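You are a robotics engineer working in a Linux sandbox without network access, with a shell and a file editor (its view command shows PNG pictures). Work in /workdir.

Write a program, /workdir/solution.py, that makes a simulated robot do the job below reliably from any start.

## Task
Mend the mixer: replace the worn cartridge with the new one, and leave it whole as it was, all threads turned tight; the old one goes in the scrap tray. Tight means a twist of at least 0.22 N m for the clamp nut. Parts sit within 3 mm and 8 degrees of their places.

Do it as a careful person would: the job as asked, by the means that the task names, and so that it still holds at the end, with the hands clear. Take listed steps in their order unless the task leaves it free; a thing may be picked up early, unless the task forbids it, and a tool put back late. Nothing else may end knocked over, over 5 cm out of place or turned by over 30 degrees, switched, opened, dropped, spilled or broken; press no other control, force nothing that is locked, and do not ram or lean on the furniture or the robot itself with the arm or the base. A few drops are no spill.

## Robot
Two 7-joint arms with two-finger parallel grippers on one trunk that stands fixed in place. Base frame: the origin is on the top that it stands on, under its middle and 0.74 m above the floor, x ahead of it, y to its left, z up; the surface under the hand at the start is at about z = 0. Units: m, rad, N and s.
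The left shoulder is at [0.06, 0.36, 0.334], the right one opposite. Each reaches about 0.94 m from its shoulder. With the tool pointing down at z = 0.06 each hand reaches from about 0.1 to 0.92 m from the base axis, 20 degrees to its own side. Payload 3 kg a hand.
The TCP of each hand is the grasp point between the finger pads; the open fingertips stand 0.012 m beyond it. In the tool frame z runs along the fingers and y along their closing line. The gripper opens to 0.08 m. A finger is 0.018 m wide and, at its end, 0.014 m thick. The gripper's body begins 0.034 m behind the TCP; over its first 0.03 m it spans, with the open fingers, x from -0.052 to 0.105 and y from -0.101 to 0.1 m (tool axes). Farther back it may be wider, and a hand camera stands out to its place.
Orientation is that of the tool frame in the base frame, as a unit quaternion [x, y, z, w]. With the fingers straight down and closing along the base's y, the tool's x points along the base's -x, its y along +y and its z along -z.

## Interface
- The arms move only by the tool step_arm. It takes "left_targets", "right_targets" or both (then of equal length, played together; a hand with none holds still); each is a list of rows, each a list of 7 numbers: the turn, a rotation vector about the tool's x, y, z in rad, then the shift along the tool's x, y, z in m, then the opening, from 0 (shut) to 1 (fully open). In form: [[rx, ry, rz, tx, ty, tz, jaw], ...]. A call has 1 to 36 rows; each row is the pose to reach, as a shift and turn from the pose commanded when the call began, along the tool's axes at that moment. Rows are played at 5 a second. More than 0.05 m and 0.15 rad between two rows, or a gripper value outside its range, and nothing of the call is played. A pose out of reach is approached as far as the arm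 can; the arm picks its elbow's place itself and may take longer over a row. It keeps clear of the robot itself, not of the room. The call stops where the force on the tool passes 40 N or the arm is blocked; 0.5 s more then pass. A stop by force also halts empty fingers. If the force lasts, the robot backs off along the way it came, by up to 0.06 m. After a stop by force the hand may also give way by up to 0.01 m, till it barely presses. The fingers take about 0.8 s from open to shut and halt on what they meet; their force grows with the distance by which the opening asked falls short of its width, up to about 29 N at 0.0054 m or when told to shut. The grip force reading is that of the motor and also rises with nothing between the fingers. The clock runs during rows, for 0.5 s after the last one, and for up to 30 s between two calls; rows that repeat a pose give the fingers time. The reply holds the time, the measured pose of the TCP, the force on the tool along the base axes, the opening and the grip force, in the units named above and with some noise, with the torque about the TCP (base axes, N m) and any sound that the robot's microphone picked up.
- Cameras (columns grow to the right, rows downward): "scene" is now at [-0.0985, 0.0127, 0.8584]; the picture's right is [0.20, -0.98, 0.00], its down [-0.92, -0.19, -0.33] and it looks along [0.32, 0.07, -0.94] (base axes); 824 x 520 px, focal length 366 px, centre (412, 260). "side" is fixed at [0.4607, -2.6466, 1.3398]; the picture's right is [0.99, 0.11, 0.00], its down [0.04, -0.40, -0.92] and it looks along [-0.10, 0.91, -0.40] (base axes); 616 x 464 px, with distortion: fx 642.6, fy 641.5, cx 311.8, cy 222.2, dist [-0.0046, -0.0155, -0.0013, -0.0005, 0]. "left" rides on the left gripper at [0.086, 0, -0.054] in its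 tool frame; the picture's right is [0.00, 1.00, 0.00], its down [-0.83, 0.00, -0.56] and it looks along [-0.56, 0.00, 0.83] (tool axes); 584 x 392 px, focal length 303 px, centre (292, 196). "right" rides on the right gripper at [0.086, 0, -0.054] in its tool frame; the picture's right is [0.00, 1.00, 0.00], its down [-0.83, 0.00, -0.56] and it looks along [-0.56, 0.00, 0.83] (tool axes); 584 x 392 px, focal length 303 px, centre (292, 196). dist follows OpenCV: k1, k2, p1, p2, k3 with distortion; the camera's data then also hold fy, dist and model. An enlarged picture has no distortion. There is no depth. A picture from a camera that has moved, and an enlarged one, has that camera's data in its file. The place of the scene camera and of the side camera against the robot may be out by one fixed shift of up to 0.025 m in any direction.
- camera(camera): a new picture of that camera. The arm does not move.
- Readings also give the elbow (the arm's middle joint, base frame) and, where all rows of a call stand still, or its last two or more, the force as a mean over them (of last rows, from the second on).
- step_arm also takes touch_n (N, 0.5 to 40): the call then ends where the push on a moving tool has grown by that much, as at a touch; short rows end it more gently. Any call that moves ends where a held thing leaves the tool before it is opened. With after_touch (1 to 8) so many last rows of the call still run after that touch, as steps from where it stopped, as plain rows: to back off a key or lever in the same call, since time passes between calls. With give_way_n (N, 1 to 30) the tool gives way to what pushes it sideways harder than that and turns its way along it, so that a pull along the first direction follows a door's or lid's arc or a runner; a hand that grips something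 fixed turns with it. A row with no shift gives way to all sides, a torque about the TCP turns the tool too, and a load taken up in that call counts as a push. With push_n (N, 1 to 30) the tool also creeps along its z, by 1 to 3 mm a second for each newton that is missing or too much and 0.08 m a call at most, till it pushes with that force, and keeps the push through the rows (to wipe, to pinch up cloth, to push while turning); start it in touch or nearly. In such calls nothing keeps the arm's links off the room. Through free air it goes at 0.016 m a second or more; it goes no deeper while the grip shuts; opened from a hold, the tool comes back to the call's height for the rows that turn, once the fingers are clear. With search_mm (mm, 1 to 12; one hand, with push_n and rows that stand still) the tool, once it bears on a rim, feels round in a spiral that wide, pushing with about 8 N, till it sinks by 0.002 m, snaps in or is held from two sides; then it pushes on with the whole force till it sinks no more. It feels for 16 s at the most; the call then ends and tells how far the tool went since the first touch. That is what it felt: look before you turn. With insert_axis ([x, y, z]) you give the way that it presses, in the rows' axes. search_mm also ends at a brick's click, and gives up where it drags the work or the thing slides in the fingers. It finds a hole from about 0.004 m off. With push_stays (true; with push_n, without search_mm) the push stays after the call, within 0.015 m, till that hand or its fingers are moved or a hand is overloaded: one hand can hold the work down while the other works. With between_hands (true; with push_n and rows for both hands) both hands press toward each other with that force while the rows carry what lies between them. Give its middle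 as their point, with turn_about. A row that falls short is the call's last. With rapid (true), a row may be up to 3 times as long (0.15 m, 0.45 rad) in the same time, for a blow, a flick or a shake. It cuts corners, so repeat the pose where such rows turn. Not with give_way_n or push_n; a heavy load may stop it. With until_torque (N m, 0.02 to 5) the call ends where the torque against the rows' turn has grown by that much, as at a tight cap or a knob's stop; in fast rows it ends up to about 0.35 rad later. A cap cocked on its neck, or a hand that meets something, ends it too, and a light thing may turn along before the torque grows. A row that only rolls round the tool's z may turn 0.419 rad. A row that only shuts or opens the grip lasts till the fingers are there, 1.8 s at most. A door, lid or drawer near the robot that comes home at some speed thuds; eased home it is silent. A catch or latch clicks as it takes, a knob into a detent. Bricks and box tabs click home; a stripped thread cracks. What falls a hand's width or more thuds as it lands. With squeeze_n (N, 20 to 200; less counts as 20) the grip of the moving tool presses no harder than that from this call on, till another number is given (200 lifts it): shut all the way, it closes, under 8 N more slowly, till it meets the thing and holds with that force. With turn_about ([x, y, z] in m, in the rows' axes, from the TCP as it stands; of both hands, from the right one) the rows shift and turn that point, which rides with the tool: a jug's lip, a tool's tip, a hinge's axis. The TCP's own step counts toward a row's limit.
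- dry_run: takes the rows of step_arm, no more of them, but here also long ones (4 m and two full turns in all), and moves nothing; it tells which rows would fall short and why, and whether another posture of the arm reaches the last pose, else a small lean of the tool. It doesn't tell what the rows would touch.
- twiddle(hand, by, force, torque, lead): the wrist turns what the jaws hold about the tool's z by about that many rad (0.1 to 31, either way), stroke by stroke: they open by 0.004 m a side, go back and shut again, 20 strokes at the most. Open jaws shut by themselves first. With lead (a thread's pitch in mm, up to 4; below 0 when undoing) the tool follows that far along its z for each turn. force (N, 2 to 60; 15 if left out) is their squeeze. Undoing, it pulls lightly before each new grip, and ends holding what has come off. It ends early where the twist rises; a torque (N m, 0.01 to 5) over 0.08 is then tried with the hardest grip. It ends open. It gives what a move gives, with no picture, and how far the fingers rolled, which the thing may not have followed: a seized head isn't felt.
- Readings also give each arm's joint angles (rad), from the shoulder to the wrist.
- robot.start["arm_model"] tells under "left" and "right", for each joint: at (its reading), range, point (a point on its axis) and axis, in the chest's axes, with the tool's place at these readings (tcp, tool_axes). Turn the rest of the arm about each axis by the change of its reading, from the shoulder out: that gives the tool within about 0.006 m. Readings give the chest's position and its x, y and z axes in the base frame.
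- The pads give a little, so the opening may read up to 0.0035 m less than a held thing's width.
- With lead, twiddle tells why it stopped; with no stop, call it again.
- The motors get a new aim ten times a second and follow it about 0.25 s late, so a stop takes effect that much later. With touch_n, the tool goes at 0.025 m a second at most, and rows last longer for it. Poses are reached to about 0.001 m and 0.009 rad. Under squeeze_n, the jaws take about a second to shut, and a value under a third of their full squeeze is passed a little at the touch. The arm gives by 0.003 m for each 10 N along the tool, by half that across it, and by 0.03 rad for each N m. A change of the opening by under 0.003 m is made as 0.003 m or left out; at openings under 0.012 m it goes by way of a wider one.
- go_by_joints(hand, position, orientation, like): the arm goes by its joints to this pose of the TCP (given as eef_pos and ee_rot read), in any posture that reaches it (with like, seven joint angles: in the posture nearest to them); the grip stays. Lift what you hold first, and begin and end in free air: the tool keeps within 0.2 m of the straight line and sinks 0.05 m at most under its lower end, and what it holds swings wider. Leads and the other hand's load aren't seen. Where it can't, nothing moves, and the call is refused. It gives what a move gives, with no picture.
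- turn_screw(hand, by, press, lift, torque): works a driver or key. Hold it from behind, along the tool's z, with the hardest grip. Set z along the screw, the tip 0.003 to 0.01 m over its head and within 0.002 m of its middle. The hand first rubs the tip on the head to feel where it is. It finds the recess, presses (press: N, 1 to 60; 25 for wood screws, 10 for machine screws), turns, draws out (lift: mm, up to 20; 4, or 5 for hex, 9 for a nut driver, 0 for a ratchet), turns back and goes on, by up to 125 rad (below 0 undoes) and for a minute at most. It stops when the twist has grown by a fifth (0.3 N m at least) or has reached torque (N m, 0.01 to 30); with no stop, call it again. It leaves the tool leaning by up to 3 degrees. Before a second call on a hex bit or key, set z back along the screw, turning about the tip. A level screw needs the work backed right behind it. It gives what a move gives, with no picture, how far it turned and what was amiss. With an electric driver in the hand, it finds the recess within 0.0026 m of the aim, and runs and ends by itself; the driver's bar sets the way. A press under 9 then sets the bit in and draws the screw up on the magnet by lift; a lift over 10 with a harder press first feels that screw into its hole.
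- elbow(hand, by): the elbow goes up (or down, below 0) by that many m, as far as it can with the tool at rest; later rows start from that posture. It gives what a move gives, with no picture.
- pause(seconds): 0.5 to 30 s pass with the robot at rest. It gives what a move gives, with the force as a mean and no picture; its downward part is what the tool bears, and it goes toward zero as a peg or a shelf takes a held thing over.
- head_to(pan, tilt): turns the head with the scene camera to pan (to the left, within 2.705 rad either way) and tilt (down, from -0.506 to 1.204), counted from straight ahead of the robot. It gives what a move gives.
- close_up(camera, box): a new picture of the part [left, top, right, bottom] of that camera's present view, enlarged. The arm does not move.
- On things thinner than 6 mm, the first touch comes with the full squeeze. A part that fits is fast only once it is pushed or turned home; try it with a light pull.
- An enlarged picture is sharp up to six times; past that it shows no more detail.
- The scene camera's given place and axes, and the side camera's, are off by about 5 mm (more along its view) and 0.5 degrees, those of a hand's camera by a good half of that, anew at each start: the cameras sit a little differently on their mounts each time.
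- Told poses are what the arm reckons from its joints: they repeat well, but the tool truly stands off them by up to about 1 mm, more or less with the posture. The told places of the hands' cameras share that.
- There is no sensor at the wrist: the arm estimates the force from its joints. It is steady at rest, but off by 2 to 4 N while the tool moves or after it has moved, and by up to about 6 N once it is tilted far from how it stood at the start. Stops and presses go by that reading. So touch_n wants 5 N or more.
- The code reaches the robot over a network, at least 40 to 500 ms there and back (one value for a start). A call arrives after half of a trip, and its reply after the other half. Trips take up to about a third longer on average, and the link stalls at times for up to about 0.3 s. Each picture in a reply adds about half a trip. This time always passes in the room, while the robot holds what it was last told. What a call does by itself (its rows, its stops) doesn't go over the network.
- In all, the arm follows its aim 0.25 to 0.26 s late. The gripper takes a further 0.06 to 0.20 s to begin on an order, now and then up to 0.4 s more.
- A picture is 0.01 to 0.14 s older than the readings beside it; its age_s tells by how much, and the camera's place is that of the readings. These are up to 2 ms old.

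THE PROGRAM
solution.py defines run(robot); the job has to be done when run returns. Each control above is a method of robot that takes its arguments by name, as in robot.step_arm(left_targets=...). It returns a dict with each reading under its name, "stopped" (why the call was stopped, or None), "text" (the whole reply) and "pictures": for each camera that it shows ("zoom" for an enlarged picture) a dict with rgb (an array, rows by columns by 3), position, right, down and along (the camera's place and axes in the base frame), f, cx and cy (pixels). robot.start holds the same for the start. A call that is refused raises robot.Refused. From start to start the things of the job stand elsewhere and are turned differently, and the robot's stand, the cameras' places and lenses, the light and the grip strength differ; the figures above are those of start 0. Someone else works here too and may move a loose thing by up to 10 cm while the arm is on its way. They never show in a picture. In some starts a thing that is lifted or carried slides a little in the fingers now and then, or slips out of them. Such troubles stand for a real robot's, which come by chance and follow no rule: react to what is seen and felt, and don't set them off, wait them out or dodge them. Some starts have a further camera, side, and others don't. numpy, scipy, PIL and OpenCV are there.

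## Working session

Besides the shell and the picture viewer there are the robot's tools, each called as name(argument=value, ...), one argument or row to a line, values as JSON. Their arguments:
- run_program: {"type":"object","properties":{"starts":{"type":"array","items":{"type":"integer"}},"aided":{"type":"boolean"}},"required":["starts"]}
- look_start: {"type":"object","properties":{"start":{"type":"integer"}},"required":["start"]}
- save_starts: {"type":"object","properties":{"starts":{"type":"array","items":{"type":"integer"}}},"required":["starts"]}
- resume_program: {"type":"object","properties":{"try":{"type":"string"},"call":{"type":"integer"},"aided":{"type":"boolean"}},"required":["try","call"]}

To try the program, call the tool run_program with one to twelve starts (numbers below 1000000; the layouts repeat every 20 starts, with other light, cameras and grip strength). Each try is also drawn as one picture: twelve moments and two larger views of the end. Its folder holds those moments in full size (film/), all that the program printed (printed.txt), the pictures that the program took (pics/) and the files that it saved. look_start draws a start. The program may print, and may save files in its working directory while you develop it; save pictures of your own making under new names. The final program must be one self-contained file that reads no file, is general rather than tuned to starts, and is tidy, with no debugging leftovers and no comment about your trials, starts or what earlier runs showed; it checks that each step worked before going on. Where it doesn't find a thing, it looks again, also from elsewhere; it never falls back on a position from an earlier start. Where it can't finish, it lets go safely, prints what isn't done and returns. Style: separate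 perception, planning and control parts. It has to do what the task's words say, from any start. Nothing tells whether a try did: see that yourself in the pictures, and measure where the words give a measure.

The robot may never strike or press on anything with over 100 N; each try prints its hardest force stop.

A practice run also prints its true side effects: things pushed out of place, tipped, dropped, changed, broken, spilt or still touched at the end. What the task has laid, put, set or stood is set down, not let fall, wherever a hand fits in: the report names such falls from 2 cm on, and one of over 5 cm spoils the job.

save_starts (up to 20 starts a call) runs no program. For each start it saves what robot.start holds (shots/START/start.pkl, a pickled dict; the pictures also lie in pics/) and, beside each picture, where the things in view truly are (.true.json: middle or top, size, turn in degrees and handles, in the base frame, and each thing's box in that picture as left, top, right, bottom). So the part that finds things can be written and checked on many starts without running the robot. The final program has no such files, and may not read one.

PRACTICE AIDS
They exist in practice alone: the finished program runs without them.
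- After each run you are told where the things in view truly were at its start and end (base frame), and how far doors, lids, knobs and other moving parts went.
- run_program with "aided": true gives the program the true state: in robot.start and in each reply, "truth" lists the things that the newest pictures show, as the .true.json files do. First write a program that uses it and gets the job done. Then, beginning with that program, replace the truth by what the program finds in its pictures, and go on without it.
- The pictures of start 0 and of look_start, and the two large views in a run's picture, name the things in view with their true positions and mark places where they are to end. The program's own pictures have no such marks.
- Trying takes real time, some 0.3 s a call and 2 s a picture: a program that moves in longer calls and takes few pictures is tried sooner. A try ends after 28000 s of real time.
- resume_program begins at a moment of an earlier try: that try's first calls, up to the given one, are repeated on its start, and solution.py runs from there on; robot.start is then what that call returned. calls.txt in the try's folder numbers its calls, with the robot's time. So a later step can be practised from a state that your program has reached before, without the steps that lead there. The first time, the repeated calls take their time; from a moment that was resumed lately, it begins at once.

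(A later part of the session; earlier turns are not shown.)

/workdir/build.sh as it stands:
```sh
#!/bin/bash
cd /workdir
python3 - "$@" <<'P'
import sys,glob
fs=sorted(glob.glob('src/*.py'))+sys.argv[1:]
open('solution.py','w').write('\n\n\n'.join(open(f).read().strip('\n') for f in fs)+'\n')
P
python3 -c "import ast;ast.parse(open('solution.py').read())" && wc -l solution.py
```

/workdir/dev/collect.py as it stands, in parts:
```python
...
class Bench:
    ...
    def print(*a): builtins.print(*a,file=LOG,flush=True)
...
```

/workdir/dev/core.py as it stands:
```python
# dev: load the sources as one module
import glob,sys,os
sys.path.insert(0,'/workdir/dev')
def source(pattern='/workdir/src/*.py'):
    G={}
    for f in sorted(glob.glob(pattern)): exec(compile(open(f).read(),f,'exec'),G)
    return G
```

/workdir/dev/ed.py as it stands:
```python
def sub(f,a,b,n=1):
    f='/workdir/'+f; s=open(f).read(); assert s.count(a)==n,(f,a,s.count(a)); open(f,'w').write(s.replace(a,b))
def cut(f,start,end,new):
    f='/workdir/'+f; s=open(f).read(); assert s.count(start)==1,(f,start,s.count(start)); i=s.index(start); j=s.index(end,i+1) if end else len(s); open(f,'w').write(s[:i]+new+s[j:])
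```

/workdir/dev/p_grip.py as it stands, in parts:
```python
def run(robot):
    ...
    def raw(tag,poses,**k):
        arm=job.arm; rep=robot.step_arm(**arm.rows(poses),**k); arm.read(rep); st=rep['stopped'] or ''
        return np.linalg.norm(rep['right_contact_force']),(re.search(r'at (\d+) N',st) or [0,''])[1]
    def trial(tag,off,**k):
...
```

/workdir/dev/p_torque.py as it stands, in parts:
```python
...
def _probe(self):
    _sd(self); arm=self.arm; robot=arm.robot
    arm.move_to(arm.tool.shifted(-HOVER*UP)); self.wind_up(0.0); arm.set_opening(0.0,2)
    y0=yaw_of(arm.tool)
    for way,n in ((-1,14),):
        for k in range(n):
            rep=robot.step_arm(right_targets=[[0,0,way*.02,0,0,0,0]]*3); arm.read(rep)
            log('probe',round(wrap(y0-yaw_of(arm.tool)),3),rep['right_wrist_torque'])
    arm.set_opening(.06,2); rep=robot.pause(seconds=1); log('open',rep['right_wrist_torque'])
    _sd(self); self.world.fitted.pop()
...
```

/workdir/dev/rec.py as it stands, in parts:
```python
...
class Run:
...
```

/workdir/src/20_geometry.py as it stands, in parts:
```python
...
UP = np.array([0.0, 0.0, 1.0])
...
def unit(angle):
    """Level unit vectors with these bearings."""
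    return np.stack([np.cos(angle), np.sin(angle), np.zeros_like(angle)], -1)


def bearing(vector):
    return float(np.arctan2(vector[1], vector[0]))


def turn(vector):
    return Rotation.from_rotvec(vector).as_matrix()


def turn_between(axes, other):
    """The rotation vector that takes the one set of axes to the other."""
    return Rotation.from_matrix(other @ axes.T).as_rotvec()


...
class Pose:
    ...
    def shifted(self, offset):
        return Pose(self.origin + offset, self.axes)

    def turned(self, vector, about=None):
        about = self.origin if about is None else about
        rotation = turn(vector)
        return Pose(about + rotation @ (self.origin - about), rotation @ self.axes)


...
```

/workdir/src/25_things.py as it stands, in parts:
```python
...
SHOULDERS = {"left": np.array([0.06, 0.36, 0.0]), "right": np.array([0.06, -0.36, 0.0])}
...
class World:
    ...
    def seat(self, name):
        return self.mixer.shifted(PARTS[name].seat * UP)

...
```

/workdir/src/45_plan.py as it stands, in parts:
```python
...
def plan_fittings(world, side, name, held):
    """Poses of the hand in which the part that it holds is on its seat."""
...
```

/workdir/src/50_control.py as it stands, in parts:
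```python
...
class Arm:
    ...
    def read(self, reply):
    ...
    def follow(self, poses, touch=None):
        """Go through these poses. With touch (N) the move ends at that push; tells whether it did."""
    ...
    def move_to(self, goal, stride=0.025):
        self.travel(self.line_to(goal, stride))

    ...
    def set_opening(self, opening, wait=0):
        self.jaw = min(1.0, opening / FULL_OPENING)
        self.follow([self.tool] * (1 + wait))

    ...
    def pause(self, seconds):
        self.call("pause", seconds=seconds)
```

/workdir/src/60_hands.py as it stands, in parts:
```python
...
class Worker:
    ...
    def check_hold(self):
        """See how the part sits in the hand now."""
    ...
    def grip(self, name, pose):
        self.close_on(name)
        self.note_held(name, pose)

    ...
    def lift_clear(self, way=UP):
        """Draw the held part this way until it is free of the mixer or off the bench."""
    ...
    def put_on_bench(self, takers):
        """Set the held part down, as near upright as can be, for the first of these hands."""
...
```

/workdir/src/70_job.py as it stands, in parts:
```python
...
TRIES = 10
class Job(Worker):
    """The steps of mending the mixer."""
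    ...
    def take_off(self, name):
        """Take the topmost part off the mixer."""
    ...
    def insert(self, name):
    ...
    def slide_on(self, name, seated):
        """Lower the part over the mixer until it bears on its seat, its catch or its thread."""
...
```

```bash
cd /workdir; W=175 ./lg 032_start64 | grep -v -E "twiddle|find_in_hand|dry_run" | grep -B50 -A3 -m1 'does not go on' | cut -c1-170; W=150 ./lg 032_start64 'turn_to_tab'
```

```text
 306 631.6 = go right [426.6 203.3 130.2] twist,pitch,roll [12. -0. 0.] q 1.27 0.64 -0.31
 307 631.6 = examine new 1 m0.47 at[406. 175.2 20.2] tilt 90 ERR~[-1.4 -0.1 0.7] (true tilt 90)
 309 636.8 = go right [426.6 203.9 113.7] twist,pitch,roll [-78. -0. 0.] q 1.03 0.65 -0.04
 310 636.8 = examine new 2 m0.62 at[406.7 175.9 17.4] tilt 90 ERR~[-0.5 0.4 -2.2] (true tilt 90)
 310 636.8 = inspect m0.62 at[406.6 175.9 17.4] tilt 90 ERR~[-0.6 0.3 -2.1] (true tilt 90)
 312 641.9 = go right [433.5 213.2 17.4] twist,pitch,roll [ 3. -8. -0.] q 1.26 0.66 -0.28
 313 641.9 = find_again new m0.63(0.63,0.97,1.00) at[406.8 176.1 17.6] tilt 90 ERR~[-0.3 0.5 -2. ] (true tilt 90)
 321 655.2 = check_hold new [46.1 0.3 -6.2] lean 97.8 o 0.0229 at[399.9 167.5 99.9] tilt 90 ERR~[-0.2 0.9 -2.8] (true tilt 90)
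 321 655.2 > put_on_bench
 323 659.6 = go right [409.7 114.2 21.1] twist,pitch,roll [84. -8. 0.] q 1.69 0.61 -0.71
 324 659.6 = is_bare True
 325 659.6 = check_hold new [46.1 0.2 -6.5] lean 97.8 o 0.0229 at[359.5 143.2 99.9] tilt 90 ERR~[ 0.8 1.2 -2.5] (true tilt 89)
 330 671.5 > pick_up new
 330 671.5 > inspect new [399.4 119.7 15.9]
 332 675.5 = go right [399.4 119.7 130.2] twist,pitch,roll [10. -0. 0.] q 1.41 0.45 -0.46
 333 675.5 = examine new 1 m0.65 at[368.4 137.2 16.6] tilt 89 ERR~[ 0.9 1.5 -2.5] (true tilt 90)
 335 682.2 = go right [398.9 119.5 110.5] twist,pitch,roll [-80. -0. 0.] q 1.14 0.45 -0.18
 336 682.2 = examine new 2 m0.61 at[368. 137.2 17.1] tilt 90 ERR~[ 0.6 1.7 -2.3] (true tilt 90)
 336 682.2 = inspect m0.61 at[368.1 137.1 17.1] tilt 90 ERR~[ 0.7 1.6 -2.3] (true tilt 90)
 338 685.6 = go right [410.2 113.6 25. ] twist,pitch,roll [-97. -16. 0.] q 0.85 0.50 -0.01
 339 685.6 = find_again new m0.63(0.63,0.97,1.00) at[367.8 137.1 16.9] tilt 90 ERR~[ 0.4 1.6 -2.4] (true tilt 90)
 347 698.5 = check_hold new [-43.7 0.1 21.1] lean -73.9 o 0.0226 at[387.7 125.3 97. ] tilt 90 ERR~[ 0.2 1.8 -2.4] (true tilt 90)
 347 698.5 > put_on_bench
   (+9 dry)
 360 711.9 = go right [ 383.7 -146.8 48.6] twist,pitch,roll [93. 72. 0.] q 0.56 0.66 -0.58
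 361 711.9 = is_bare True
 362 711.9 = check_hold new [-42.7 0. 21.4] lean -73.8 o 0.0226 at[ 417.5 -207.3 26.4] tilt 2 ERR[-0. 0.2 1.4] dh 91.3 (true tilt 2)
 364 718.2 . step_arm {'touch_n': 7.0} TOUCH [ 386.3 -150.7 47.7] [0.3, -4.0, -0.4] q 0.62 0.66 -0.48
 367 721.8 = find_again new m0.55(0.55,0.94,1.00) at[ 382.6 -144.4 -0.1] tilt 0 ERR[ 0. 1.1 -0.1] dh 90.0 (true tilt 0)
 367 721.8 > pick_up new
 369 726.3 > unwind
 371 732.1 . go_by_joints [ 381.8 -145.5 329.9] [0.9, -1.5, 2.6] q 0.58 -0.49 0.01
 373 737.2 = go right [ 382.7 -144.5 48.9] twist,pitch,roll [86. 0. -0.] q 0.22 -0.05 0.38
 374 737.2 = find_again new m0.60(0.60,0.97,1.00) at[ 383.5 -144.7 -0.1] tilt 0 ERR[ 0.9 0.8 -0.1] dh 89.4 (true tilt 0)
 382 750.1 = check_hold new [-0. -0.2 49.9] lean -0.0 o 0.0229 at[ 383.2 -144.4 78.9] tilt 0 ERR[ 0.6 0.1 -1.1] dh 89.4 (true tilt 0)
 382 750.1 > insert new
 384 754.2 = go right [282.4 100.7 164.9] twist,pitch,roll [45. 0. 0.] q 0.51 0.19 0.60
 385 754.2 = check_hold new [-0. 0.1 49.8] lean -0.0 o 0.0229 at[283.2 101.5 113.7] tilt 0 ERR[ 1.2 -0. -0.3] dh 89.9 (true tilt 0)
 389 761.1 . step_arm {'touch_n': 7.0} TOUCH [282.8 100.5 123.1] [0.5, -1.6, -0.5] q 0.56 0.3 0.54
 390 761.1 = check_hold new [-0. 0. 49.3] lean -0.0 o 0.0229 at[283. 100.5 73.8] tilt 0 ERR[ 1. -0. -0.2] dh 88.9 (true tilt 0)
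 391 766.2 . step_arm {'push_n': 6.0} [282.3 100.7 123.1] [0.9, -5.1, 7.5] q 0.56 0.29 0.54
 392 767.4 . step_arm {'touch_n': 7.0} TOUCH [282.3 100.6 123. ] [2.1, -2.7, 0.4] q 0.56 0.29 0.54
 393 767.4 = check_hold new [-0. 0.1 49.7] lean -0.0 o 0.0229 at[282.5 100.9 73.3] tilt 0 ERR[ 0.4 0.4 -0.7] dh 89.2 (true tilt 0)
 394 772.5 . step_arm {'push_n': 6.0} [282.3 100.7 123.1] [1.1, -5.6, 4.6] q 0.56 0.29 0.53
 395 773.6 . step_arm {'touch_n': 7.0} TOUCH [282.2 100.7 123.1] [2.4, -2.7, -0.6] q 0.57 0.29 0.53
 396 773.6 = check_hold new [-0. 0.2 49.7] lean -0.0 o 0.0229 at[282.3 100.8 73.4] tilt 0 ERR[ 0.2 0.3 -0.6] dh 89.4 (true tilt 0)
 397 778.7 . step_arm {'push_n': 6.0} [282.4 100.7 123.1] [0.2, -4.8, 5.9] q 0.57 0.29 0.53
 398 779.8 . step_arm {'touch_n': 7.0} TOUCH [282.5 100.7 123.1] [2.0, -2.0, 0.1] q 0.57 0.3 0.53
 399 779.8 = check_hold new [-0. 0.3 49.9] lean -0.0 o 0.0229 at[282.3 100.9 73.2] tilt 0 ERR[ 0.3 0.4 -0.8] dh 89.3 (true tilt 0)
 400 784.9 . step_arm {'push_n': 6.0} [282.4 100.6 123. ] [-1.3, -4.2, 4.8] q 0.57 0.29 0.52
 400 784.9 !! insert the new cartridge does not go on
 400 784.9 > recover
 404 792.1 = check_hold new [-0. 0.3 49.7] lean -0.0 o 0.0229 at[282. 100.7 115. ] tilt 0 ERR[-0. 0.2 -1. ] dh 89.3 (true tilt 0)
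 404 792.1 > put_on_bench
## 032_start64
 252 540.7 = turn_to_tab lead 2.3 at[365.4 133. 0.1] tilt 0 ERR[0.1 0.3 0.1] dh -0.6 (true tilt 0)
 255 545.8 = turn_to_tab lead 5.8 at[365.6 132.9 0. ] tilt 0 ERR[0.2 0.2 0. ] dh -0.6 (true tilt 0)
 259 555.3 = turn_to_tab lead 11.6 at[365.7 132.7 -0.2] tilt 0 ERR[ 0.4 -0. -0.2] dh -0.3 (true tilt 0)
```

```bash
cd /workdir; W=175 ./lg 032_start59 | grep -v -E "twiddle|find_in_hand|dry_run" | grep -B34 -A22 -m1 'does not snap' | cut -c1-165;  W=175 ./lg 032_start59 | grep -v -E "twiddle|find_in_hand|dry_run" | tail -62 | head -30 | cut -c1-165
```

```text
 697 1647.0 = is_bare True
 698 1647.0 = check_hold sleeve [-4.4 0.2 -5.5] lean -152.1 o 0.0541 at[241.3 161.5 67.2] tilt 92 ERR~[-1.2 0.3 0.7] (true tilt 91)
 700 1654.3 . step_arm {'touch_n': 7.0} TOUCH [172.6 143.6 29.6] [1.5, -2.9, -2.9] q 0.96 0.85 0.16
 703 1660.0 > pick_up sleeve
 703 1660.0 > inspect sleeve [163.8 141.4 28. ]
 705 1664.2 = go right [163.8 141.4 111. ] twist,pitch,roll [11. -0. 0.] q 1.20 0.28 0.16
 706 1664.2 = examine sleeve 1 m0.52 at[180.4 148.5 27.4] tilt 91 ERR~[-0.1 0.3 -0.8] (true tilt 90)
 708 1669.9 = go right [164.9 144.3 122.2] twist,pitch,roll [-79. -0. 0.] q 0.96 0.28 0.38
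 709 1669.9 = examine sleeve 2 m0.48 at[180.4 148.4 28.1] tilt 91 ERR~[-0.1 0.2 -0.1] (true tilt 90)
 709 1669.9 = inspect m0.48 at[180.3 148.3 28. ] tilt 91 ERR~[-0.2 0.2 -0.1] (true tilt 90)
 712 1678.7 = go right [164.8 144.2 27.9] twist,pitch,roll [ 63. -20. -0.] q 1.91 0.30 -0.46
 713 1678.7 = find_again sleeve m0.59(0.59,0.98,1.00) at[178.8 148.4 28. ] tilt 90 ERR~[-1.6 0.2 0.1] (true tilt 90)
 721 1693.6 = check_hold sleeve [-15.3 -0.1 6. ] lean -71.0 o 0.0541 at[153.2 140.7 101.6] tilt 90 ERR~[-1.3 0.5 -0.6] (true tilt 90)
 721 1693.6 > put_on_bench
 723 1699.2 = go right [180.4 140.5 23. ] twist,pitch,roll [46. 56. 0.] q 1.04 0.95 0.05
 724 1699.2 = is_bare True
 725 1699.2 = check_hold sleeve [-15.1 -0.2 6. ] lean -71.0 o 0.0541 at[240.1 175.9 52.2] tilt 15 ERR~[-1.5 -0.3 0.6] (true tilt 15)
 727 1706.3 . step_arm {'touch_n': 7.0} TOUCH [184.4 142.6 23.9] [2.5, -1.4, -2.1] q 1.08 0.9 0.07
 730 1712.0 > pick_up sleeve
 730 1712.0 > inspect sleeve [184. 142. 23.4]
 732 1715.9 = go right [184. 142. 111.] twist,pitch,roll [ 9. -0. 0.] q 1.25 0.29 0.07
 733 1715.9 = examine sleeve 1 m0.55 at[183.7 139.9 -0.1] tilt 1 ERR[-0.3 -0.1 -0.1] (true tilt 0)
 733 1715.9 = inspect m0.55 at[183.7 139.9 -0.1] tilt 1 ERR[-0.3 -0.1 -0.1] (true tilt 0)
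 735 1719.2 = go right [183.7 140.1 17.9] twist,pitch,roll [-1. 1. 0.] q 1.23 0.33 0.10
 736 1719.2 = find_again sleeve m0.47(0.47,1.00,1.00) at[183.6 139.9 0.1] tilt 1 ERR[-0.4 -0.1 0.1] (true tilt 0)
 744 1734.2 = check_hold sleeve [ 0.4 0.1 18.7] lean 0.0 o 0.0546 at[183.5 140.9 80.3] tilt 1 ERR[-0.5 -0.1 -0.7] (true tilt 0)
 744 1734.2 > insert sleeve
 746 1738.4 = go right [282.4 0.9 172.2] twist,pitch,roll [-22. -0. -0.] q 1.01 -0.08 0.00
 747 1738.4 = check_hold sleeve [ 0.4 0.1 18.3] lean 0.0 o 0.0546 at[282.9 0.4 153.4] tilt 0 ERR[-0.1 -0.6 0.4] (true tilt 1)
 751 1747.3 . step_arm {'touch_n': 7.0} TOUCH [281.9 0.6 107.3] [1.7, 0.1, 2.0] q 1.0 0.11 0.01
 752 1749.0 . step_arm {'push_n': 15} [282.2 0.7 106.8] [-1.1, -4.1, 13.9] q 1.0 0.11 0.02
 753 1750.8 . step_arm {'push_n': 22} [282.3 0.9 106.8] [-2.7, -6.8, 19.6] q 1.0 0.11 0.01
 754 1752.5 . step_arm {'push_n': 30} [282.3 0.9 106.8] [-1.4, -9.7, 26.9] q 1.0 0.11 0.02
 755 1754.3 . step_arm {'push_n': 30} [282.3 0.9 106.8] [-2.6, -11.2, 29.5] q 1.0 0.11 0.02
 755 1754.3 !! insert the cover sleeve does not snap home
 755 1754.3 > recover
 759 1762.5 = check_hold sleeve [ 0.4 0.1 18.7] lean 0.0 o 0.0546 at[281.4 -0. 153.1] tilt 0 ERR[-0.6 -0. 0.1] (true tilt 1)
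 759 1762.5 > put_on_bench
 761 1766.8 = go right [240.2 160.4 18.7] twist,pitch,roll [-4. -0. 0.] q 1.14 0.39 0.10
 762 1766.8 = is_bare True
 763 1766.8 = check_hold sleeve [ 0.5 0.1 18.2] lean 0.0 o 0.0546 at[240.3 160.2 80.4] tilt 0 ERR[-0.7 0.2 0.4] (true tilt 0)
 765 1774.7 . step_arm {'touch_n': 7.0} TOUCH [240.6 161.1 18.7] [0.5, -0.4, 0.8] q 1.16 0.59 0.07
 768 1778.2 = find_again sleeve m0.47(0.47,1.00,1.00) at[240.4 160.5 0.4] tilt 0 ERR[-0.6 0.5 0.4] (true tilt 0)
 768 1778.2 > fit sleeve
 768 1778.2 > pick_up sleeve
 770 1780.6 = go right [240.4 160.5 18.4] twist,pitch,roll [-1. 0. -0.] q 1.13 0.39 0.10
 771 1780.6 = find_again sleeve m0.47(0.47,1.00,1.00) at[240.1 160.5 0.6] tilt 0 ERR[-0.9 0.5 0.6] (true tilt 0)
 779 1795.7 = check_hold sleeve [-0.4 0.2 18.1] lean -0.2 o 0.0543 at[239.4 160.6 78.8] tilt 0 ERR[-0.6 -0.4 -0.2] (true tilt 0)
 779 1795.7 > insert sleeve
 781 1799.7 = go right [282.4 0.1 171.6] twist,pitch,roll [-11. 0. 0.] q 0.93 -0.08 0.09
 782 1799.7 = check_hold sleeve [-0.5 0. 17.8] lean -0.2 o 0.0543 at[283. -0. 153.7] tilt 0 ERR[-0. -0. -0.3] (true tilt 0)
 786 1808.7 . step_arm {'touch_n': 7.0} TOUCH [281.7 -0.2 107.2] [-0.8, -1.2, 0.4] q 0.92 0.1 0.09
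 787 1810.5 . step_arm {'push_n': 15} [281.8 -0. 106.9] [-4.3, -6.3, 13.6] q 0.92 0.11 0.09
 788 1812.3 . step_arm {'push_n': 22} [281.9 0.1 106.9] [-4.2, -7.6, 23.2] q 0.92 0.11 0.09
 789 1814.1 . step_arm {'push_n': 30} [281.9 0.1 106.9] [-5.6, -7.1, 24.7] q 0.92 0.1 0.09
 790 1815.9 . step_arm {'push_n': 30} [281.8 0.1 106.9] [-9.2, -13.0, 33.5] q 0.92 0.1 0.09
 790 1815.9 !! insert the cover sleeve does not snap home
 933 2065.7 !! insert the cover sleeve does not snap home
 933 2065.7 > recover
 937 2074.0 = check_hold sleeve [-0.6 0.1 18.4] lean 0.1 o 0.0539 at[281.8 0.6 152.9] tilt 0 ERR[-0.2 -0.4 -0.1] (true tilt 1)
 937 2074.0 > put_on_bench
 939 2078.3 = go right [240. 159.4 18.5] twist,pitch,roll [-4. -0. 0.] q 0.81 0.42 0.41
 940 2078.3 = is_bare True
 941 2078.3 = check_hold sleeve [-0.5 0. 18.6] lean 0.1 o 0.0539 at[240.8 159.9 80.7] tilt 0 ERR[-0.2 -0.1 0.7] (true tilt 1)
 943 2086.3 . step_arm {'touch_n': 7.0} TOUCH [240. 159.2 18.9] [0.5, 0.0, 1.2] q 0.9 0.62 0.3
 946 2090.0 = find_again sleeve m0.49(0.49,1.00,1.00) at[239.9 159.7 0.3] tilt 0 ERR[-0.1 -0.3 0.3] (true tilt 0)
 946 2090.0 > fit sleeve
 946 2090.0 > pick_up sleeve
 948 2092.6 = go right [239.9 159.8 18.3] twist,pitch,roll [ 2. 0. -0.] q 0.83 0.42 0.39
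 949 2092.6 = find_again sleeve m0.50(0.50,1.00,1.00) at[239.9 159.7 0.3] tilt 0 ERR[-0.1 -0.3 0.3] (true tilt 0)
 957 2107.5 = check_hold sleeve [-0.4 0.1 18.7] lean 0.3 o 0.0539 at[240.3 159.8 79.8] tilt 0 ERR[-0.7 -0.2 -0.2] (true tilt 0)
 957 2107.5 > insert sleeve
 959 2111.4 = go right [282.2 0.1 172.2] twist,pitch,roll [-11. -0. 0.] q 0.58 -0.09 0.45
 960 2111.4 = check_hold sleeve [-0.4 0.3 18.7] lean 0.3 o 0.0539 at[281.6 1. 153.4] tilt 0 ERR[-0.4 -0. -0.6] (true tilt 0)
 964 2120.5 . step_arm {'touch_n': 7.0} TOUCH [282.4 -0.4 107.4] [0.7, -1.2, 0.8] q 0.57 0.11 0.43
 965 2122.3 . step_arm {'push_n': 15} [282.3 -0.2 107.1] [-2.4, -5.2, 13.7] q 0.57 0.12 0.43
 966 2124.0 . step_arm {'push_n': 22} [282.1 0.2 106.7] [-7.5, -8.2, 22.5] q 0.57 0.12 0.42
 967 2125.8 . step_arm {'push_n': 30} [282.2 0.3 106.7] [-6.5, -6.7, 28.5] q 0.57 0.12 0.42
 968 2127.5 . step_arm {'push_n': 30} [282.2 0.3 106.7] [-8.1, -9.1, 30.5] q 0.57 0.12 0.42
 968 2127.5 !! insert the cover sleeve does not snap home
 968 2127.5 > recover
 972 2135.7 = check_hold sleeve [-0.3 0.3 18.8] lean 0.3 o 0.0539 at[281.9 0.4 153.3] tilt 0 ERR[-0.1 0.4 -0.7] (true tilt 1)
 972 2135.7 > put_on_bench
 974 2140.1 = go right [240.2 159.5 18.8] twist,pitch,roll [-4. -0. -0.] q 0.77 0.43 0.45
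 975 2140.1 = is_bare True
 976 2140.1 = check_hold sleeve [-0.4 0. 18.7] lean 0.3 o 0.0539 at[241.3 159.4 80.4] tilt 0 ERR[-0.7 0.4 0.4] (true tilt 0)
 978 2147.6 . step_arm {'touch_n': 7.0} TOUCH [240.6 160.2 19.1] [-1.6, -0.2, 2.5] q 0.86 0.62 0.33
```

```bash
cd /workdir; W=230 ./lg 032_start59 | grep -v -E "twiddle|find_in_hand|dry_run|examine" | grep -B30 -A6 -m1 'passed its limit' | cut -c1-230
```

```text
 354 875.9 > inspect old [ 255.7 -259.3 19.2]
 361 894.5 = go left [ 255.7 -259.3 130.2] twist,pitch,roll [72. -0. 0.] q 0.83 0.62 0.48
 362 894.5 = inspect m0.05 at[ 271.2 -284.9 30.7] tilt 112 ERR~[-55.5 -12. -5.8] (true tilt 90)
 365 904.1 = go left [ 255.7 -259.3 240. ] twist,pitch,roll [-63. -0. 0.] q 0.46 0.61 0.96
 366 904.1 = find_anywhere old m0.42 [ 345. -208. 25.] t90 | m0.16 [ 327. -245. 0.] t0 | m0.00 [282. 0. 68.] t0 TRUE [0.331, -0.241, 0.022] 90
 366 904.1 > inspect old [ 332.1 -240.8 23.1]
 372 924.2 = go right [ 367.5 -205.4 160.2] twist,pitch,roll [72. -0. 0.] q 0.16 -0.28 0.35
 376 933.6 = go right [ 382.6 -239.7 144.8] twist,pitch,roll [-70. -0. 0.] q 0.46 -0.22 -0.12
 377 933.6 = inspect m0.55 at[ 346. -207.4 20.5] tilt 90 ERR~[ 1.5 1. -2.8] (true tilt 90)
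 377 933.6 !! go no hand gets there
 377 933.6 > make_room old
 377 933.6 > draw_out old
 377 933.6 !! go no hand gets there
 377 933.6 !! make_room no hand gets at the worn cartridge
 377 933.6 > recover
 379 940.8 > scrap
 379 940.8 > survey
 383 947.4 = find_tray m0.56(0.57,0.76,1.00) [ 330.4 -223.9 0. ] true [0.332, -0.221, 0.004]
 383 947.4 > pick_up old
 383 947.4 > inspect old [ 332.5 -240. 19.2]
 386 956.5 > unwind
 388 961.3 . go_by_joints [ 381.4 -198.6 330.1] [-0.9, -0.5, 0.1] q 0.45 -0.59 0.01
 390 966.1 = go right [ 367.9 -204.7 160.2] twist,pitch,roll [72. -0. 0.] q 0.16 -0.28 0.35
 394 975.9 = go right [ 382.6 -239.5 144.7] twist,pitch,roll [-70. -0. 0.] q 0.46 -0.21 -0.11
 395 975.9 = inspect m0.56 at[ 345.9 -207.4 20.4] tilt 90 ERR~[ 1.5 1.1 -2.9] (true tilt 90)
 395 975.9 !! go no hand gets there
 395 975.9 > make_room old
 395 975.9 > draw_out old
 397 984.0 = go right [ 335.4 -224.3 52.2] twist,pitch,roll [ 4. 23. 0.] q 0.35 -0.00 0.09
 400 990.5 . step_arm {'touch_n': 7.0} TOUCH [ 338.5 -223. 53.8] [0.0, -1.1, -2.2] q 0.35 0.18 0.09
 401 992.8 . step_arm stopped in row 8 (right hand): the force on the tool passed its limit at 40 N (the readings are from after the [ 347.2 -247. 52.7] [-1.0, -1.0, -1.8] q 0.31 0.18 0.06
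 401 992.8 !! draw_out the right hand was stopped: stopped in row 8 (right hand): the force on the tool passed its limit at 40 N (the readings are from after the stop); the commanded pose is now the measured one
 401 992.8 > recover
 403 996.0 > scrap
 403 996.0 > survey
 406 1001.1 = find_tray m0.55(0.58,0.72,1.00) [ 332.1 -230.1 -0. ] true [0.333, -0.227, 0.004]
 406 1001.1 > pick_up old
```

```bash
cd /workdir/dev; cat > t_tmp.py <<'E'
from rec import *
R=Run('032_start59')
for r in R.rec:
    if r['n']>740 and r['fn'] in('find_in_hand','measure_on_mixer'):
        t=r['truth']['sleeve']
        if t['centre'][2]>.16 and t['centre'][0]>.27 or r['fn']=='measure_on_mixer': print(r['n'],t['centre'],t['yaw'],t['tilt'],t['at'], {k:(r['truth'][k]['centre'],r['truth'][k]['tilt']) for k in('nut',)})
E
python3 t_tmp.py | uniq | cut -c1-150; cd ..; W=175 ./lg 032_start59 | grep -v -E "twiddle|find_in_hand|dry_run" | tail -30 | head -24| cut -c1-165; grep -h -B3 "heard: snap" runs/031_*/log.txt runs/032_start52/log.txt | grep -E "snap" | sed 's/  */ /g' | cut -c1-150
```

```text
747 [0.283, 0.001, 0.17] 152.0 1 747 {'nut': ([0.282, 0.0, 0.103], 0)}
759 [0.282, 0.0, 0.169] 151.0 1 759 {'nut': ([0.282, 0.0, 0.103], 0)}
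782 [0.283, 0.0, 0.17] 140.0 0 782 {'nut': ([0.282, 0.0, 0.103], 0)}
794 [0.282, 0.001, 0.17] 139.0 1 794 {'nut': ([0.282, 0.0, 0.103], 0)}
817 [0.283, 0.0, 0.171] 140.0 0 817 {'nut': ([0.282, 0.0, 0.103], 0)}
829 [0.282, 0.0, 0.17] 139.0 1 829 {'nut': ([0.282, 0.0, 0.103], 0)}
852 [0.282, 0.0, 0.17] 140.0 0 852 {'nut': ([0.282, 0.0, 0.103], 0)}
864 [0.282, 0.001, 0.17] 140.0 1 864 {'nut': ([0.282, 0.0, 0.103], 0)}
887 [0.282, 0.001, 0.17] 134.0 0 887 {'nut': ([0.282, 0.0, 0.103], 0)}
899 [0.282, 0.001, 0.169] 135.0 1 899 {'nut': ([0.282, 0.0, 0.103], 0)}
922 [0.282, 0.002, 0.171] 138.0 0 922 {'nut': ([0.282, 0.0, 0.103], 0)}
937 [0.282, 0.001, 0.169] 138.0 1 937 {'nut': ([0.282, 0.0, 0.103], 0)}
960 [0.282, 0.001, 0.17] 137.0 0 960 {'nut': ([0.282, 0.0, 0.103], 0)}
972 [0.282, 0.0, 0.17] 137.0 1 972 {'nut': ([0.282, 0.0, 0.103], 0)}
999 [0.282, 0.001, 0.17] 142.0 0 999 {'nut': ([0.282, 0.0, 0.103], 0)}
1009 [0.283, 0.001, 0.104] 143.0 0 1009 {'nut': ([0.282, 0.0, 0.103], 0)}
1033 [0.283, 0.001, 0.104] 143.0 0 1033 {'nut': ([0.282, 0.0, 0.103], 0)}
 981 2151.3 > pick_up sleeve
 983 2153.8 = go right [240.7 160.5 18.3] twist,pitch,roll [-2. 0. 0.] q 0.78 0.44 0.44
 984 2153.8 = find_again sleeve m0.51(0.51,1.00,1.00) at[240.6 160.3 0.6] tilt 0 ERR[-0.4 0.3 0.6] (true tilt 0)
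 992 2169.2 = check_hold sleeve [ 0.1 -0.1 19. ] lean 0.0 o 0.0548 at[240.7 160.1 79.9] tilt 0 ERR[-0.3 0.1 -0.1] (true tilt 0)
 992 2169.2 > insert sleeve
 994 2173.2 = go right [282.1 0.7 172.5] twist,pitch,roll [-22. -0. 0.] q 0.51 -0.10 0.52
 994 2173.2 > unwind
 996 2177.3 . go_by_joints [282. 0.1 330. ] [0.5, 0.4, 0.9] q 0.99 -0.38 0.02
 998 2180.8 = go right [282.1 0.7 172.5] twist,pitch,roll [-22. -0. 0.] q 1.02 -0.08 0.00
 999 2180.8 = check_hold sleeve [ 0.1 -0. 18.8] lean 0.0 o 0.0548 at[282.1 0.8 153.8] tilt 0 ERR[ 0.1 -0.2 -0.2] (true tilt 0)
1003 2189.9 . step_arm {'touch_n': 7.0} TOUCH [282. 0.4 108.2] [-0.3, -0.2, -0.2] q 1.01 0.1 0.01
1004 2191.7 . step_arm {'push_n': 15} [282.3 1.1 106.8] [-5.1, -7.9, 22.6] q 1.0 0.11 0.01
1005 2193.5 . step_arm {'push_n': 22} [282.3 1.1 106.8] [-6.1, -9.3, 22.9] q 1.0 0.11 0.01
1006 2195.3 . step_arm {'push_n': 30} heard: snap [282.3 1.1 106.8] [-7.0, -12.5, 27.7] q 1.0 0.11 0.02
1009 2199.5 = measure_on_mixer sleeve m0.63 at[282.3 0.6 88.3] tilt 0 ERR[-0.7 -0.4 0.3] (true tilt 0)
1009 2199.5 > fit lever
1009 2199.5 > pick_up lever
1011 2204.6 = go right [315.6 238.7 15.5] twist,pitch,roll [47. -1. -0.] q 1.18 0.63 -0.01
1012 2204.6 = find_again lever m0.63(0.63,1.00,1.00) at[316. 238.7 -0.6] tilt 1 ERR[ 1.4 1.2 -0.6] dh 0.7 (true tilt 0)
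1020 2219.7 = check_hold lever [ 0.2 -0. 15.3] lean -0.1 o 0.0477 at[315.2 238.6 81. ] tilt 1 ERR[ 0.5 1.2 -0. ] dh 0.8 (true tilt 0)
1020 2219.7 > insert lever
1023 2227.4 = go right [282. 0.7 168.8] twist,pitch,roll [-81. 0. -0.] q 0.84 -0.07 0.18
1024 2227.4 = check_hold lever [ 0.2 0.1 15.4] lean -0.1 o 0.0477 at[281.7 1. 153.5] tilt 0 ERR[-0.1 1.5 0.5] dh 0.8 (true tilt 1)
1028 2234.2 . step_arm {'touch_n': 7.0} TOUCH [281.8 1.2 139.7] [-0.4, 1.1, 0.0] q 0.83 0.01 0.19
 314 827.5 . step_arm {'push_n': 15} heard: snap [283. 100. 105.9] [-2.3, -3.3, 15.8] q 0.6 0.33 0.48
 341 881.8 . step_arm {'push_n': 22} heard: snap [282.6 99.8 138.2] [-3.7, -7.3, 19.7] q 0.78 0.23 0.32
 330 759.1 . step_arm {'push_n': 22} heard: snap [231.6 48.8 106.6] [-3.1, -7.4, 23.4] q 0.99 0.15 0.17
 354 798.4 . step_arm {'push_n': 30} heard: snap [231.9 49.4 138.2] [-4.2, -9.3, 26.9] q 0.92 0.06 0.25
 573 1249.7 . step_arm {'push_n': 15} heard: snap [281.2 99.2 107.2] [-2.9, -4.9, 16.1] q 0.97 0.29 0.14
 596 1287.9 . step_arm {'push_n': 22} heard: snap [282.6 100. 138.1] [-4.2, -7.7, 21.5] q 0.98 0.22 0.14
 346 745.0 . step_arm {'push_n': 15} heard: snap [281.8 100.6 106.3] [-5.6, -7.0, 14.6] q 0.93 0.3 0.18
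 369 777.7 . step_arm {'push_n': 22} heard: snap [282.2 100.5 139. ] [-4.6, -8.7, 21.6] q 0.94 0.22 0.18
 313 688.1 . step_arm {'push_n': 22} heard: snap [281.1 99.7 106.5] [-3.6, -9.3, 21.2] q 0.66 0.32 0.44
 346 740.6 . step_arm {'push_n': 30} heard: snap [282.6 100.2 139.1] [-2.0, -9.7, 28.1] q 0.8 0.22 0.31
 374 894.2 . step_arm {'push_n': 15} heard: snap [282. -0.6 106.6] [-5.2, -9.6, 16.1] q 1.0 0.11 0.02
 397 932.9 . step_arm {'push_n': 22} heard: snap [281.9 -0.2 139.1] [-4.2, -7.5, 18.3] q 1.03 0.01 -0.01
 379 890.5 . step_arm {'push_n': 22} heard: snap [281.7 -0.9 106.7] [-9.1, -8.3, 21.0] q 0.98 0.1 0.04
 402 928.1 . step_arm {'push_n': 22} heard: snap [280.7 -0. 139. ] [-4.3, -5.0, 20.7] q 1.0 0.01 0.02
 317 807.0 . step_arm {'push_n': 22} heard: snap [282.4 148.9 106.5] [-4.1, -9.4, 21.6] q 1.17 0.38 -0.01
 340 848.6 . step_arm {'push_n': 22} heard: snap [282.4 149.8 138.8] [-2.6, -6.7, 19.1] q 1.18 0.31 -0.02
 309 673.7 . step_arm {'push_n': 9.0, 'search_mm': 4} stopped in row 5 (right hand): it sank and bears again, or is held from two sides; the commanded
 334 710.8 . step_arm {'push_n': 30} heard: snap [281.1 99.9 139. ] [-3.6, -11.0, 29.6] q 0.49 0.26 0.62
 357 782.9 . step_arm {'push_n': 22} heard: snap [282.1 149.7 106.1] [-2.4, -10.3, 21.0] q 1.14 0.39 0.02
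 381 819.5 . step_arm {'push_n': 30} heard: snap [281.4 150. 138.7] [-4.6, -10.6, 29.8] q 1.19 0.31 -0.03
 347 792.2 . step_arm {'push_n': 15} heard: snap [231.3 148.8 105.6] [-2.5, -7.5, 12.0] q 1.19 0.35 0.06
 370 826.9 . step_arm {'push_n': 22} heard: snap [232.6 150. 138.1] [-0.8, -6.7, 20.2] q 1.24 0.28 0.0
 324 752.8 . step_arm {'push_n': 22} heard: snap [281.8 148.8 105.7] [-2.6, -6.0, 19.8] q 1.23 0.38 -0.07
 348 790.8 . step_arm {'push_n': 30} heard: snap [281.4 149.8 138.3] [-1.5, -13.0, 29.4] q 1.3 0.32 -0.13
 417 894.5 . step_arm {'push_n': 22} heard: snap [281.8 99.1 106.4] [-4.7, -4.1, 23.2] q 0.64 0.32 0.45
 441 929.7 . step_arm {'push_n': 30} heard: snap [282.2 99.9 138.8] [-5.7, -11.9, 29.4] q 0.58 0.25 0.52
```

```bash
cd /workdir
cat > dev/p_snap.py <<'E'
def _ramp(job,name,method):
    arm=job.arm; arm.sounds=''
    for force in (10,13,16,19,22,25,28,30,30):
        rows=arm.rows([arm.tool]*5); opt={}
        if method=='give': opt=dict(give_way_n=2)
        if method.startswith('comp'):
            home=unit(bearing(SHOULDERS[arm.side]-arm.tool.origin))
            rows=arm.rows([arm.tool.shifted(home*force*float(method[4:])*1e-5)]*5)
        if method=='twist': rows=arm.rows([arm.tool.turned(a*arm.tool.axes[:,2]) for a in (0,0,.04,.04,-.04,-.04,0,0)])
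        if method=='long': rows=arm.rows([arm.tool]*15)
        rep=arm.robot.step_arm(**rows,push_n=force,**opt); arm.read(rep)
        if 'snap' in arm.sounds: break
    builtins.print(name,method,force,'snap' in arm.sounds,np.round(rep['right_contact_force']),np.round(rep['right_wrist_torque'],2),(arm.tool.origin*1000).round(1),'tilt %.2f'%np.degrees(np.pi-arm.tool.tilt),rep['stopped'] or '')
def _steps(self):
    yield 'b',self.get_bearings
    def test(name,methods):
        world,arm=self.world,self.arm
        self.take_off(name)
        for m in methods:
            seated=min((mv.tool for mv in plan_fittings(world,arm.side,name,self.held)),key=lambda t: np.linalg.norm(turn_between(t.axes,arm.tool.axes)))
            self.slide_on(name,seated); _ramp(self,name,m); self.lift_clear()
        self.put_on_bench(['right'])
    M=['plain','give','comp5','comp10','twist','long','plain','give','comp5']
    yield 'l',partial(test,'lever',M)
    yield 's',partial(test,'sleeve',M)
Job.steps=_steps; TRIES=1
E
./build.sh dev/trace.py dev/p_snap.py
```

```text
2448 solution.py
```

run_program(
  starts=[59,53],
  aided=true,
)

```text
start 59: the program ran to its end; ended at 176 s after 91 calls; force stops 0; side effects: none; picture: runs/033_start59/film.png
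truly, at the start (base frame, m): new cartridge middle [0.156, -0.129, 0.036], turned -11.0 degrees; cover sleeve middle [0.282, 0.0, 0.104], turned -90.0 degrees; mixer lever middle [0.252, 0.0, 0.139], turned -90.0 degrees; scrap tray top [0.336, -0.219, 0.004], turned -77.0 degrees; mixer leaflet middle [0.559, 0.023, 0.133], turned -77.0 degrees; scrap tray middle [0.336, -0.219, 0.014], turned -77.0 degrees
truly, at the end (base frame, m): new cartridge middle [0.156, -0.129, 0.036], turned -11.0 degrees; clamp nut middle [0.282, 0.0, 0.103], turned -90.0 degrees; cover sleeve middle [0.282, 0.0, 0.104], turned -90.0 degrees; mixer lever middle [0.252, 0.0, 0.139], turned -90.0 degrees; worn cartridge middle [0.28, 0.0, 0.104], turned -90.0 degrees; scrap tray top [0.336, -0.219, 0.004], turned -77.0 degrees
lever plain 28 True [ -7. -10.  26.] [-0.1  0.   0.1] [282.3   0.5 139.1] tilt 0.58 
lever give 22 True [-4. -1. 21.] [-0.3 -0.3  0.1] [282.    0.5 139.4] tilt 0.34 
lever comp5 25 True [ 1.  6. 25.] [ 0. -0.  0.] [282.2   0.6 139.3] tilt 0.69 
lever comp10 22 True [ 7. 11. 21.] [-0.1  0.   0. ] [281.9   0.5 139.2] tilt 1.13 
Stopped: the lever does not come free. Not done: l; s
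cpu 10 calls 91

start 53: the program ran to its end; ended at 160 s after 86 calls; force stops 0; side effects: none; picture: runs/033_start53/film.png
truly, at the start (base frame, m): new cartridge middle [0.333, 0.294, 0.036], turned 132.0 degrees; cover sleeve middle [0.282, 0.15, 0.104], turned -90.0 degrees; mixer lever middle [0.252, 0.15, 0.139], turned -90.0 degrees; scrap tray top [0.337, -0.115, 0.004], turned -117.0 degrees; mixer leaflet middle [0.554, 0.221, 0.133], turned -101.0 degrees; scrap tray middle [0.337, -0.115, 0.014], turned -117.0 degrees
truly, at the end (base frame, m): new cartridge middle [0.333, 0.294, 0.036], turned 132.0 degrees; clamp nut middle [0.282, 0.15, 0.103], turned -90.0 degrees; cover sleeve middle [0.282, 0.15, 0.104], turned -90.0 degrees; mixer lever middle [0.252, 0.15, 0.139], turned -90.0 degrees; worn cartridge middle [0.28, 0.15, 0.104], turned -90.0 degrees; scrap tray top [0.337, -0.115, 0.004], turned -117.0 degrees; mixer leaflet middle [0.554, 0.221, 0.133], turned -101.0 degrees
lever plain 25 True [ -5. -13.  25.] [0.1 0.1 0.2] [282.7 150.4 139.5] tilt 0.57 
lever give 22 True [-0. -2. 20.] [-0.1 -0.   0.1] [282.3 150.2 138.5] tilt 0.58 
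lever comp5 22 True [ 1.  2. 20.] [-0.1 -0.  -0.1] [282.4 150.  138.6] tilt 0.72 
lever comp10 22 True [ 6. 11. 21.] [-0.2  0.2 -0. ] [282.  150.1 138.7] tilt 0.99 
Stopped: the lever does not come free. Not done: l; s
cpu 10 calls 86
```

```bash
cd /workdir; W=200 ./lg 033_start53 | grep -E "touch_n|!!|pop|snap" | cut -c1-170; grep -h "heard: pop" runs/031_*/log.txt | sed 's/  */ /g' | cut -c1-150 | head -8; cat runs/*/log.txt | grep -c "does not come free"
```

```text
 31 67.3 . step_arm {'touch_n': 35.0} heard: pop [282. 150.6 152.6] [-0.3, -0.4, -2.6] q 1.06 0.29 0.1
 37 74.7 . step_arm {'touch_n': 7.0} TOUCH [282.5 150.4 140. ] [-0.8, -2.3, 1.4] q 1.06 0.32 0.1
 43 84.4 . step_arm {'push_n': 25} heard: snap [282.7 150.4 139.5] [-5.3, -12.6, 24.9] q 1.06 0.32 0.1
 45 89.6 . step_arm heard: pop [282.1 150.1 173.8] [-1.0, -1.4, -1.5] q 1.05 0.25 0.12
 50 95.9 . step_arm {'touch_n': 7.0} TOUCH [282.7 150.2 139.9] [0.1, 0.3, -0.3] q 1.05 0.32 0.11
 55 104.0 . step_arm {'push_n': 22} heard: snap [282.3 150.2 138.5] [-0.1, -1.5, 19.5] q 1.05 0.32 0.11
 57 109.2 . step_arm heard: pop [281.6 147.3 173.6] [0.3, -0.8, -1.4] q 1.04 0.24 0.12
 62 115.4 . step_arm {'touch_n': 7.0} TOUCH [282.4 150.5 139.8] [-0.1, -0.5, 0.4] q 1.04 0.32 0.12
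 67 123.5 . step_arm {'push_n': 22} heard: snap [282.4 150. 138.6] [1.2, 2.4, 20.3] q 1.04 0.32 0.12
 69 128.8 . step_arm heard: pop [280.3 146.7 172.3] [0.5, -1.1, -2.5] q 1.03 0.24 0.13
 74 135.0 . step_arm {'touch_n': 7.0} TOUCH [282.1 150.4 139.7] [-0.4, -2.9, 0.7] q 1.03 0.32 0.13
 79 143.0 . step_arm {'push_n': 22} heard: snap [282. 150.1 138.7] [6.3, 11.1, 20.9] q 1.03 0.31 0.13
 80 146.9 . step_arm {'touch_n': 35.0} TOUCH [281.9 150.1 138.8] [-0.1, -0.3, -0.4] q 1.03 0.32 0.13
 41 105.2 . step_arm {'touch_n': 35.0} heard: pop [282.3 100.1 152.1] [-1.0, 0.8, -0.6] q 0.87 0.19 0.24
 60 144.4 . step_arm {'touch_n': 35.0} heard: pop [282.7 100.3 120.3] [1.2, -1.2, 0.0] q 0.83 0.27 0.27
 34 73.6 . step_arm {'touch_n': 35.0} heard: pop [231. 49.1 153.5] [-0.9, -0.1, -1.2] q 1.06 0.02 0.11
 53 105.8 . step_arm {'touch_n': 35.0} heard: pop [231.9 49.3 120.8] [-0.6, 0.2, 0.4] q 1.08 0.11 0.09
 29 65.8 . step_arm heard: pop [282.3 99.8 139.2] [-0.5, 1.1, -0.6] q 0.74 0.23 0.37
 49 102.8 . step_arm {'touch_n': 35.0} heard: pop [282.5 99.9 119.8] [-0.6, 0.4, -1.8] q 0.7 0.28 0.4
 30 63.2 . step_arm {'touch_n': 35.0} heard: pop [282.5 101.5 153.9] [0.2, -0.6, -3.1] q 0.72 0.2 0.4
 49 92.0 . step_arm {'touch_n': 35.0} heard: pop [282. 100.3 119. ] [1.3, -0.2, -3.5] q 0.72 0.28 0.38
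0
```

```bash
cd /workdir; python3 - <<'E'
import sys; sys.path.insert(0,'dev')
from ed import *
sub('dev/p_snap.py',"rep['stopped'] or '')\n","rep['stopped'] or '')\n    z=arm.tool.origin[2]; r0=arm.robot.pause(seconds=1); rep=arm.robot.step_arm(**arm.rows([arm.tool.shifted(force*.0003*UP)]*3)); arm.read(rep); builtins.print('   pause',np.round(r0['right_contact_force']),'released',np.round(rep['right_contact_force']),round((arm.tool.origin[2]-z)*1000,1))\n")
sub('dev/p_snap.py',"M=['plain','give','comp5','comp10','twist','long','plain','give','comp5']","M=['plain','give','twist','long','give']")
sub('dev/p_snap.py',"partial(test,'lever',M)","partial(test,'lever',M[1:2])")
sub('dev/p_snap.py',"partial(test,'sleeve',M)","partial(test,'sleeve',M+['turn','give','plain','turn','give','plain'])")
sub('dev/p_snap.py',"            seated=min(","            if m=='turn': arm.move_to(arm.tool.turned(.4*UP)); continue\n            seated=min(")
E
./build.sh dev/trace.py dev/p_snap.py
```

```text
2450 solution.py
```

run_program(
  starts=[59],
  aided=true,
)

```text
start 59: the program ran to its end; ended at 369 s after 188 calls; force stops 0; side effects: none; picture: runs/034_start59/film.png
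truly, at the start (base frame, m): new cartridge middle [0.156, -0.129, 0.036], turned -11.0 degrees; cover sleeve middle [0.282, 0.0, 0.104], turned -90.0 degrees; mixer lever middle [0.252, 0.0, 0.139], turned -90.0 degrees; scrap tray top [0.336, -0.219, 0.004], turned -77.0 degrees; mixer leaflet middle [0.559, 0.023, 0.133], turned -77.0 degrees; scrap tray middle [0.336, -0.219, 0.014], turned -77.0 degrees
truly, at the end (base frame, m): new cartridge middle [0.156, -0.129, 0.036], turned -11.0 degrees; clamp nut middle [0.282, 0.0, 0.103], turned -90.0 degrees; cover sleeve middle [0.4, -0.02, 0.016], turned -88.0 degrees; mixer lever middle [0.25, 0.156, 0.016], turned -85.0 degrees; worn cartridge middle [0.28, 0.0, 0.104], turned -90.0 degrees; scrap tray top [0.336, -0.219, 0.004], turned -77.0 degrees; mixer leaflet middle [0.559, 0.023, 0.133], turned -77.0 degrees; scrap tray middle [0.336, -0.219, 0.014], turned -77.0 degrees
lever give 22 True [-2. -5. 21.] [ 0.  -0.1  0. ] [282.5   0.8 138.9] tilt 0.51 
   pause [-2. -5. 20.] released [2. 2. 3.] 0.0
sleeve plain 16 True [-4. -1. 15.] [-0.   0.  -0.1] [282.1   0.6 106.6] tilt 0.23 
   pause [-3. -0. 13.] released [-2.  3.  5.] 0.0
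sleeve give 16 True [-1. -1. 14.] [-0.1 -0.2 -0.1] [282.    0.6 106.7] tilt 0.36 
   pause [-1. -1. 14.] released [1. 2. 3.] 0.0
sleeve twist 16 True [-2. -5. 18.] [-0.   0.1  0.1] [282.1   0.5 106.7] tilt 0.32 
   pause [-2. -5. 18.] released [1. 0. 3.] 0.0
sleeve long 13 True [-2. -5. 12.] [ 0.  -0.2  0. ] [282.    0.5 106.5] tilt 0.16 
   pause [-2. -4. 12.] released [ 0. -1.  1.] 0.0
sleeve give 16 True [-0.  0. 15.] [-0.1 -0.   0. ] [281.9   0.4 106.7] tilt 0.46 
   pause [-0.  1. 15.] released [2. 5. 2.] 0.0
sleeve give 13 True [-3.  0. 11.] [ 0.1  0.  -0. ] [282.1   0.5 106.6] tilt 0.41 
   pause [-3.  0. 11.] released [2. 3. 2.] 0.0
sleeve plain 16 True [-7. -9. 15.] [ 0.  -0.1 -0. ] [282.    0.4 106.8] tilt 0.92 
   pause [-7. -9. 16.] released [-4. -5.  5.] 0.0
sleeve give 16 True [ 0. -2. 16.] [-0.2  0.2  0.1] [282.1   0.5 106.8] tilt 0.62 
   pause [ 0. -2. 16.] released [2. 2. 3.] 0.0
sleeve plain 13 True [-5. -3. 11.] [-0.3 -0.3  0.1] [282.    0.4 106.9] tilt 0.58 
   pause [-5. -3. 11.] released [-2.  1.  1.] 0.0
The mixer is whole again, and the worn cartridge is in the scrap tray.
cpu 12 calls 188
```

```bash
cd /workdir; cat > dev/p_snap.py <<'E'
def _ramp(job,name):
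    arm=job.arm; arm.sounds=''
    for force in (13,17,22,30):
        rep=arm.robot.step_arm(**arm.rows([arm.tool]*5),push_n=force,give_way_n=2); arm.read(rep)
        if 'snap' in arm.sounds: break
    builtins.print(name,_S['truth'][name]['yaw'],force,'snap' in arm.sounds,np.round(rep['right_contact_force']),(arm.tool.origin*1000).round(1),rep['stopped'] or '')
    arm.follow([arm.tool.shifted(force*.0003*UP)]*2)
def _steps(self):
    yield 'b',self.get_bearings
    yield 'l',partial(self.set_aside,'lever')
    def test(name):
        world,arm=self.world,self.arm
        self.take_off(name); home=arm.tool.axes
        for m in range(17):
            seated=min((mv.tool for mv in plan_fittings(world,arm.side,name,self.held)),key=lambda t: np.linalg.norm(turn_between(t.axes,home)))
            arm.move_to(Pose(arm.tool.origin,seated.axes)); self.check_hold()
            self.slide_on(name,seated); _ramp(self,name)
            arm.set_opening(.07); arm.move_to(Pose(arm.tool.origin,turn(.4*UP)@home)); self.grip(name,world.seat(name)); self.lift_clear()
        self.put_on_bench(['right'])
    yield 's',partial(test,'sleeve')
Job.steps=_steps; TRIES=1
E
./build.sh dev/trace.py dev/p_snap.py
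```

```text
2443 solution.py
```

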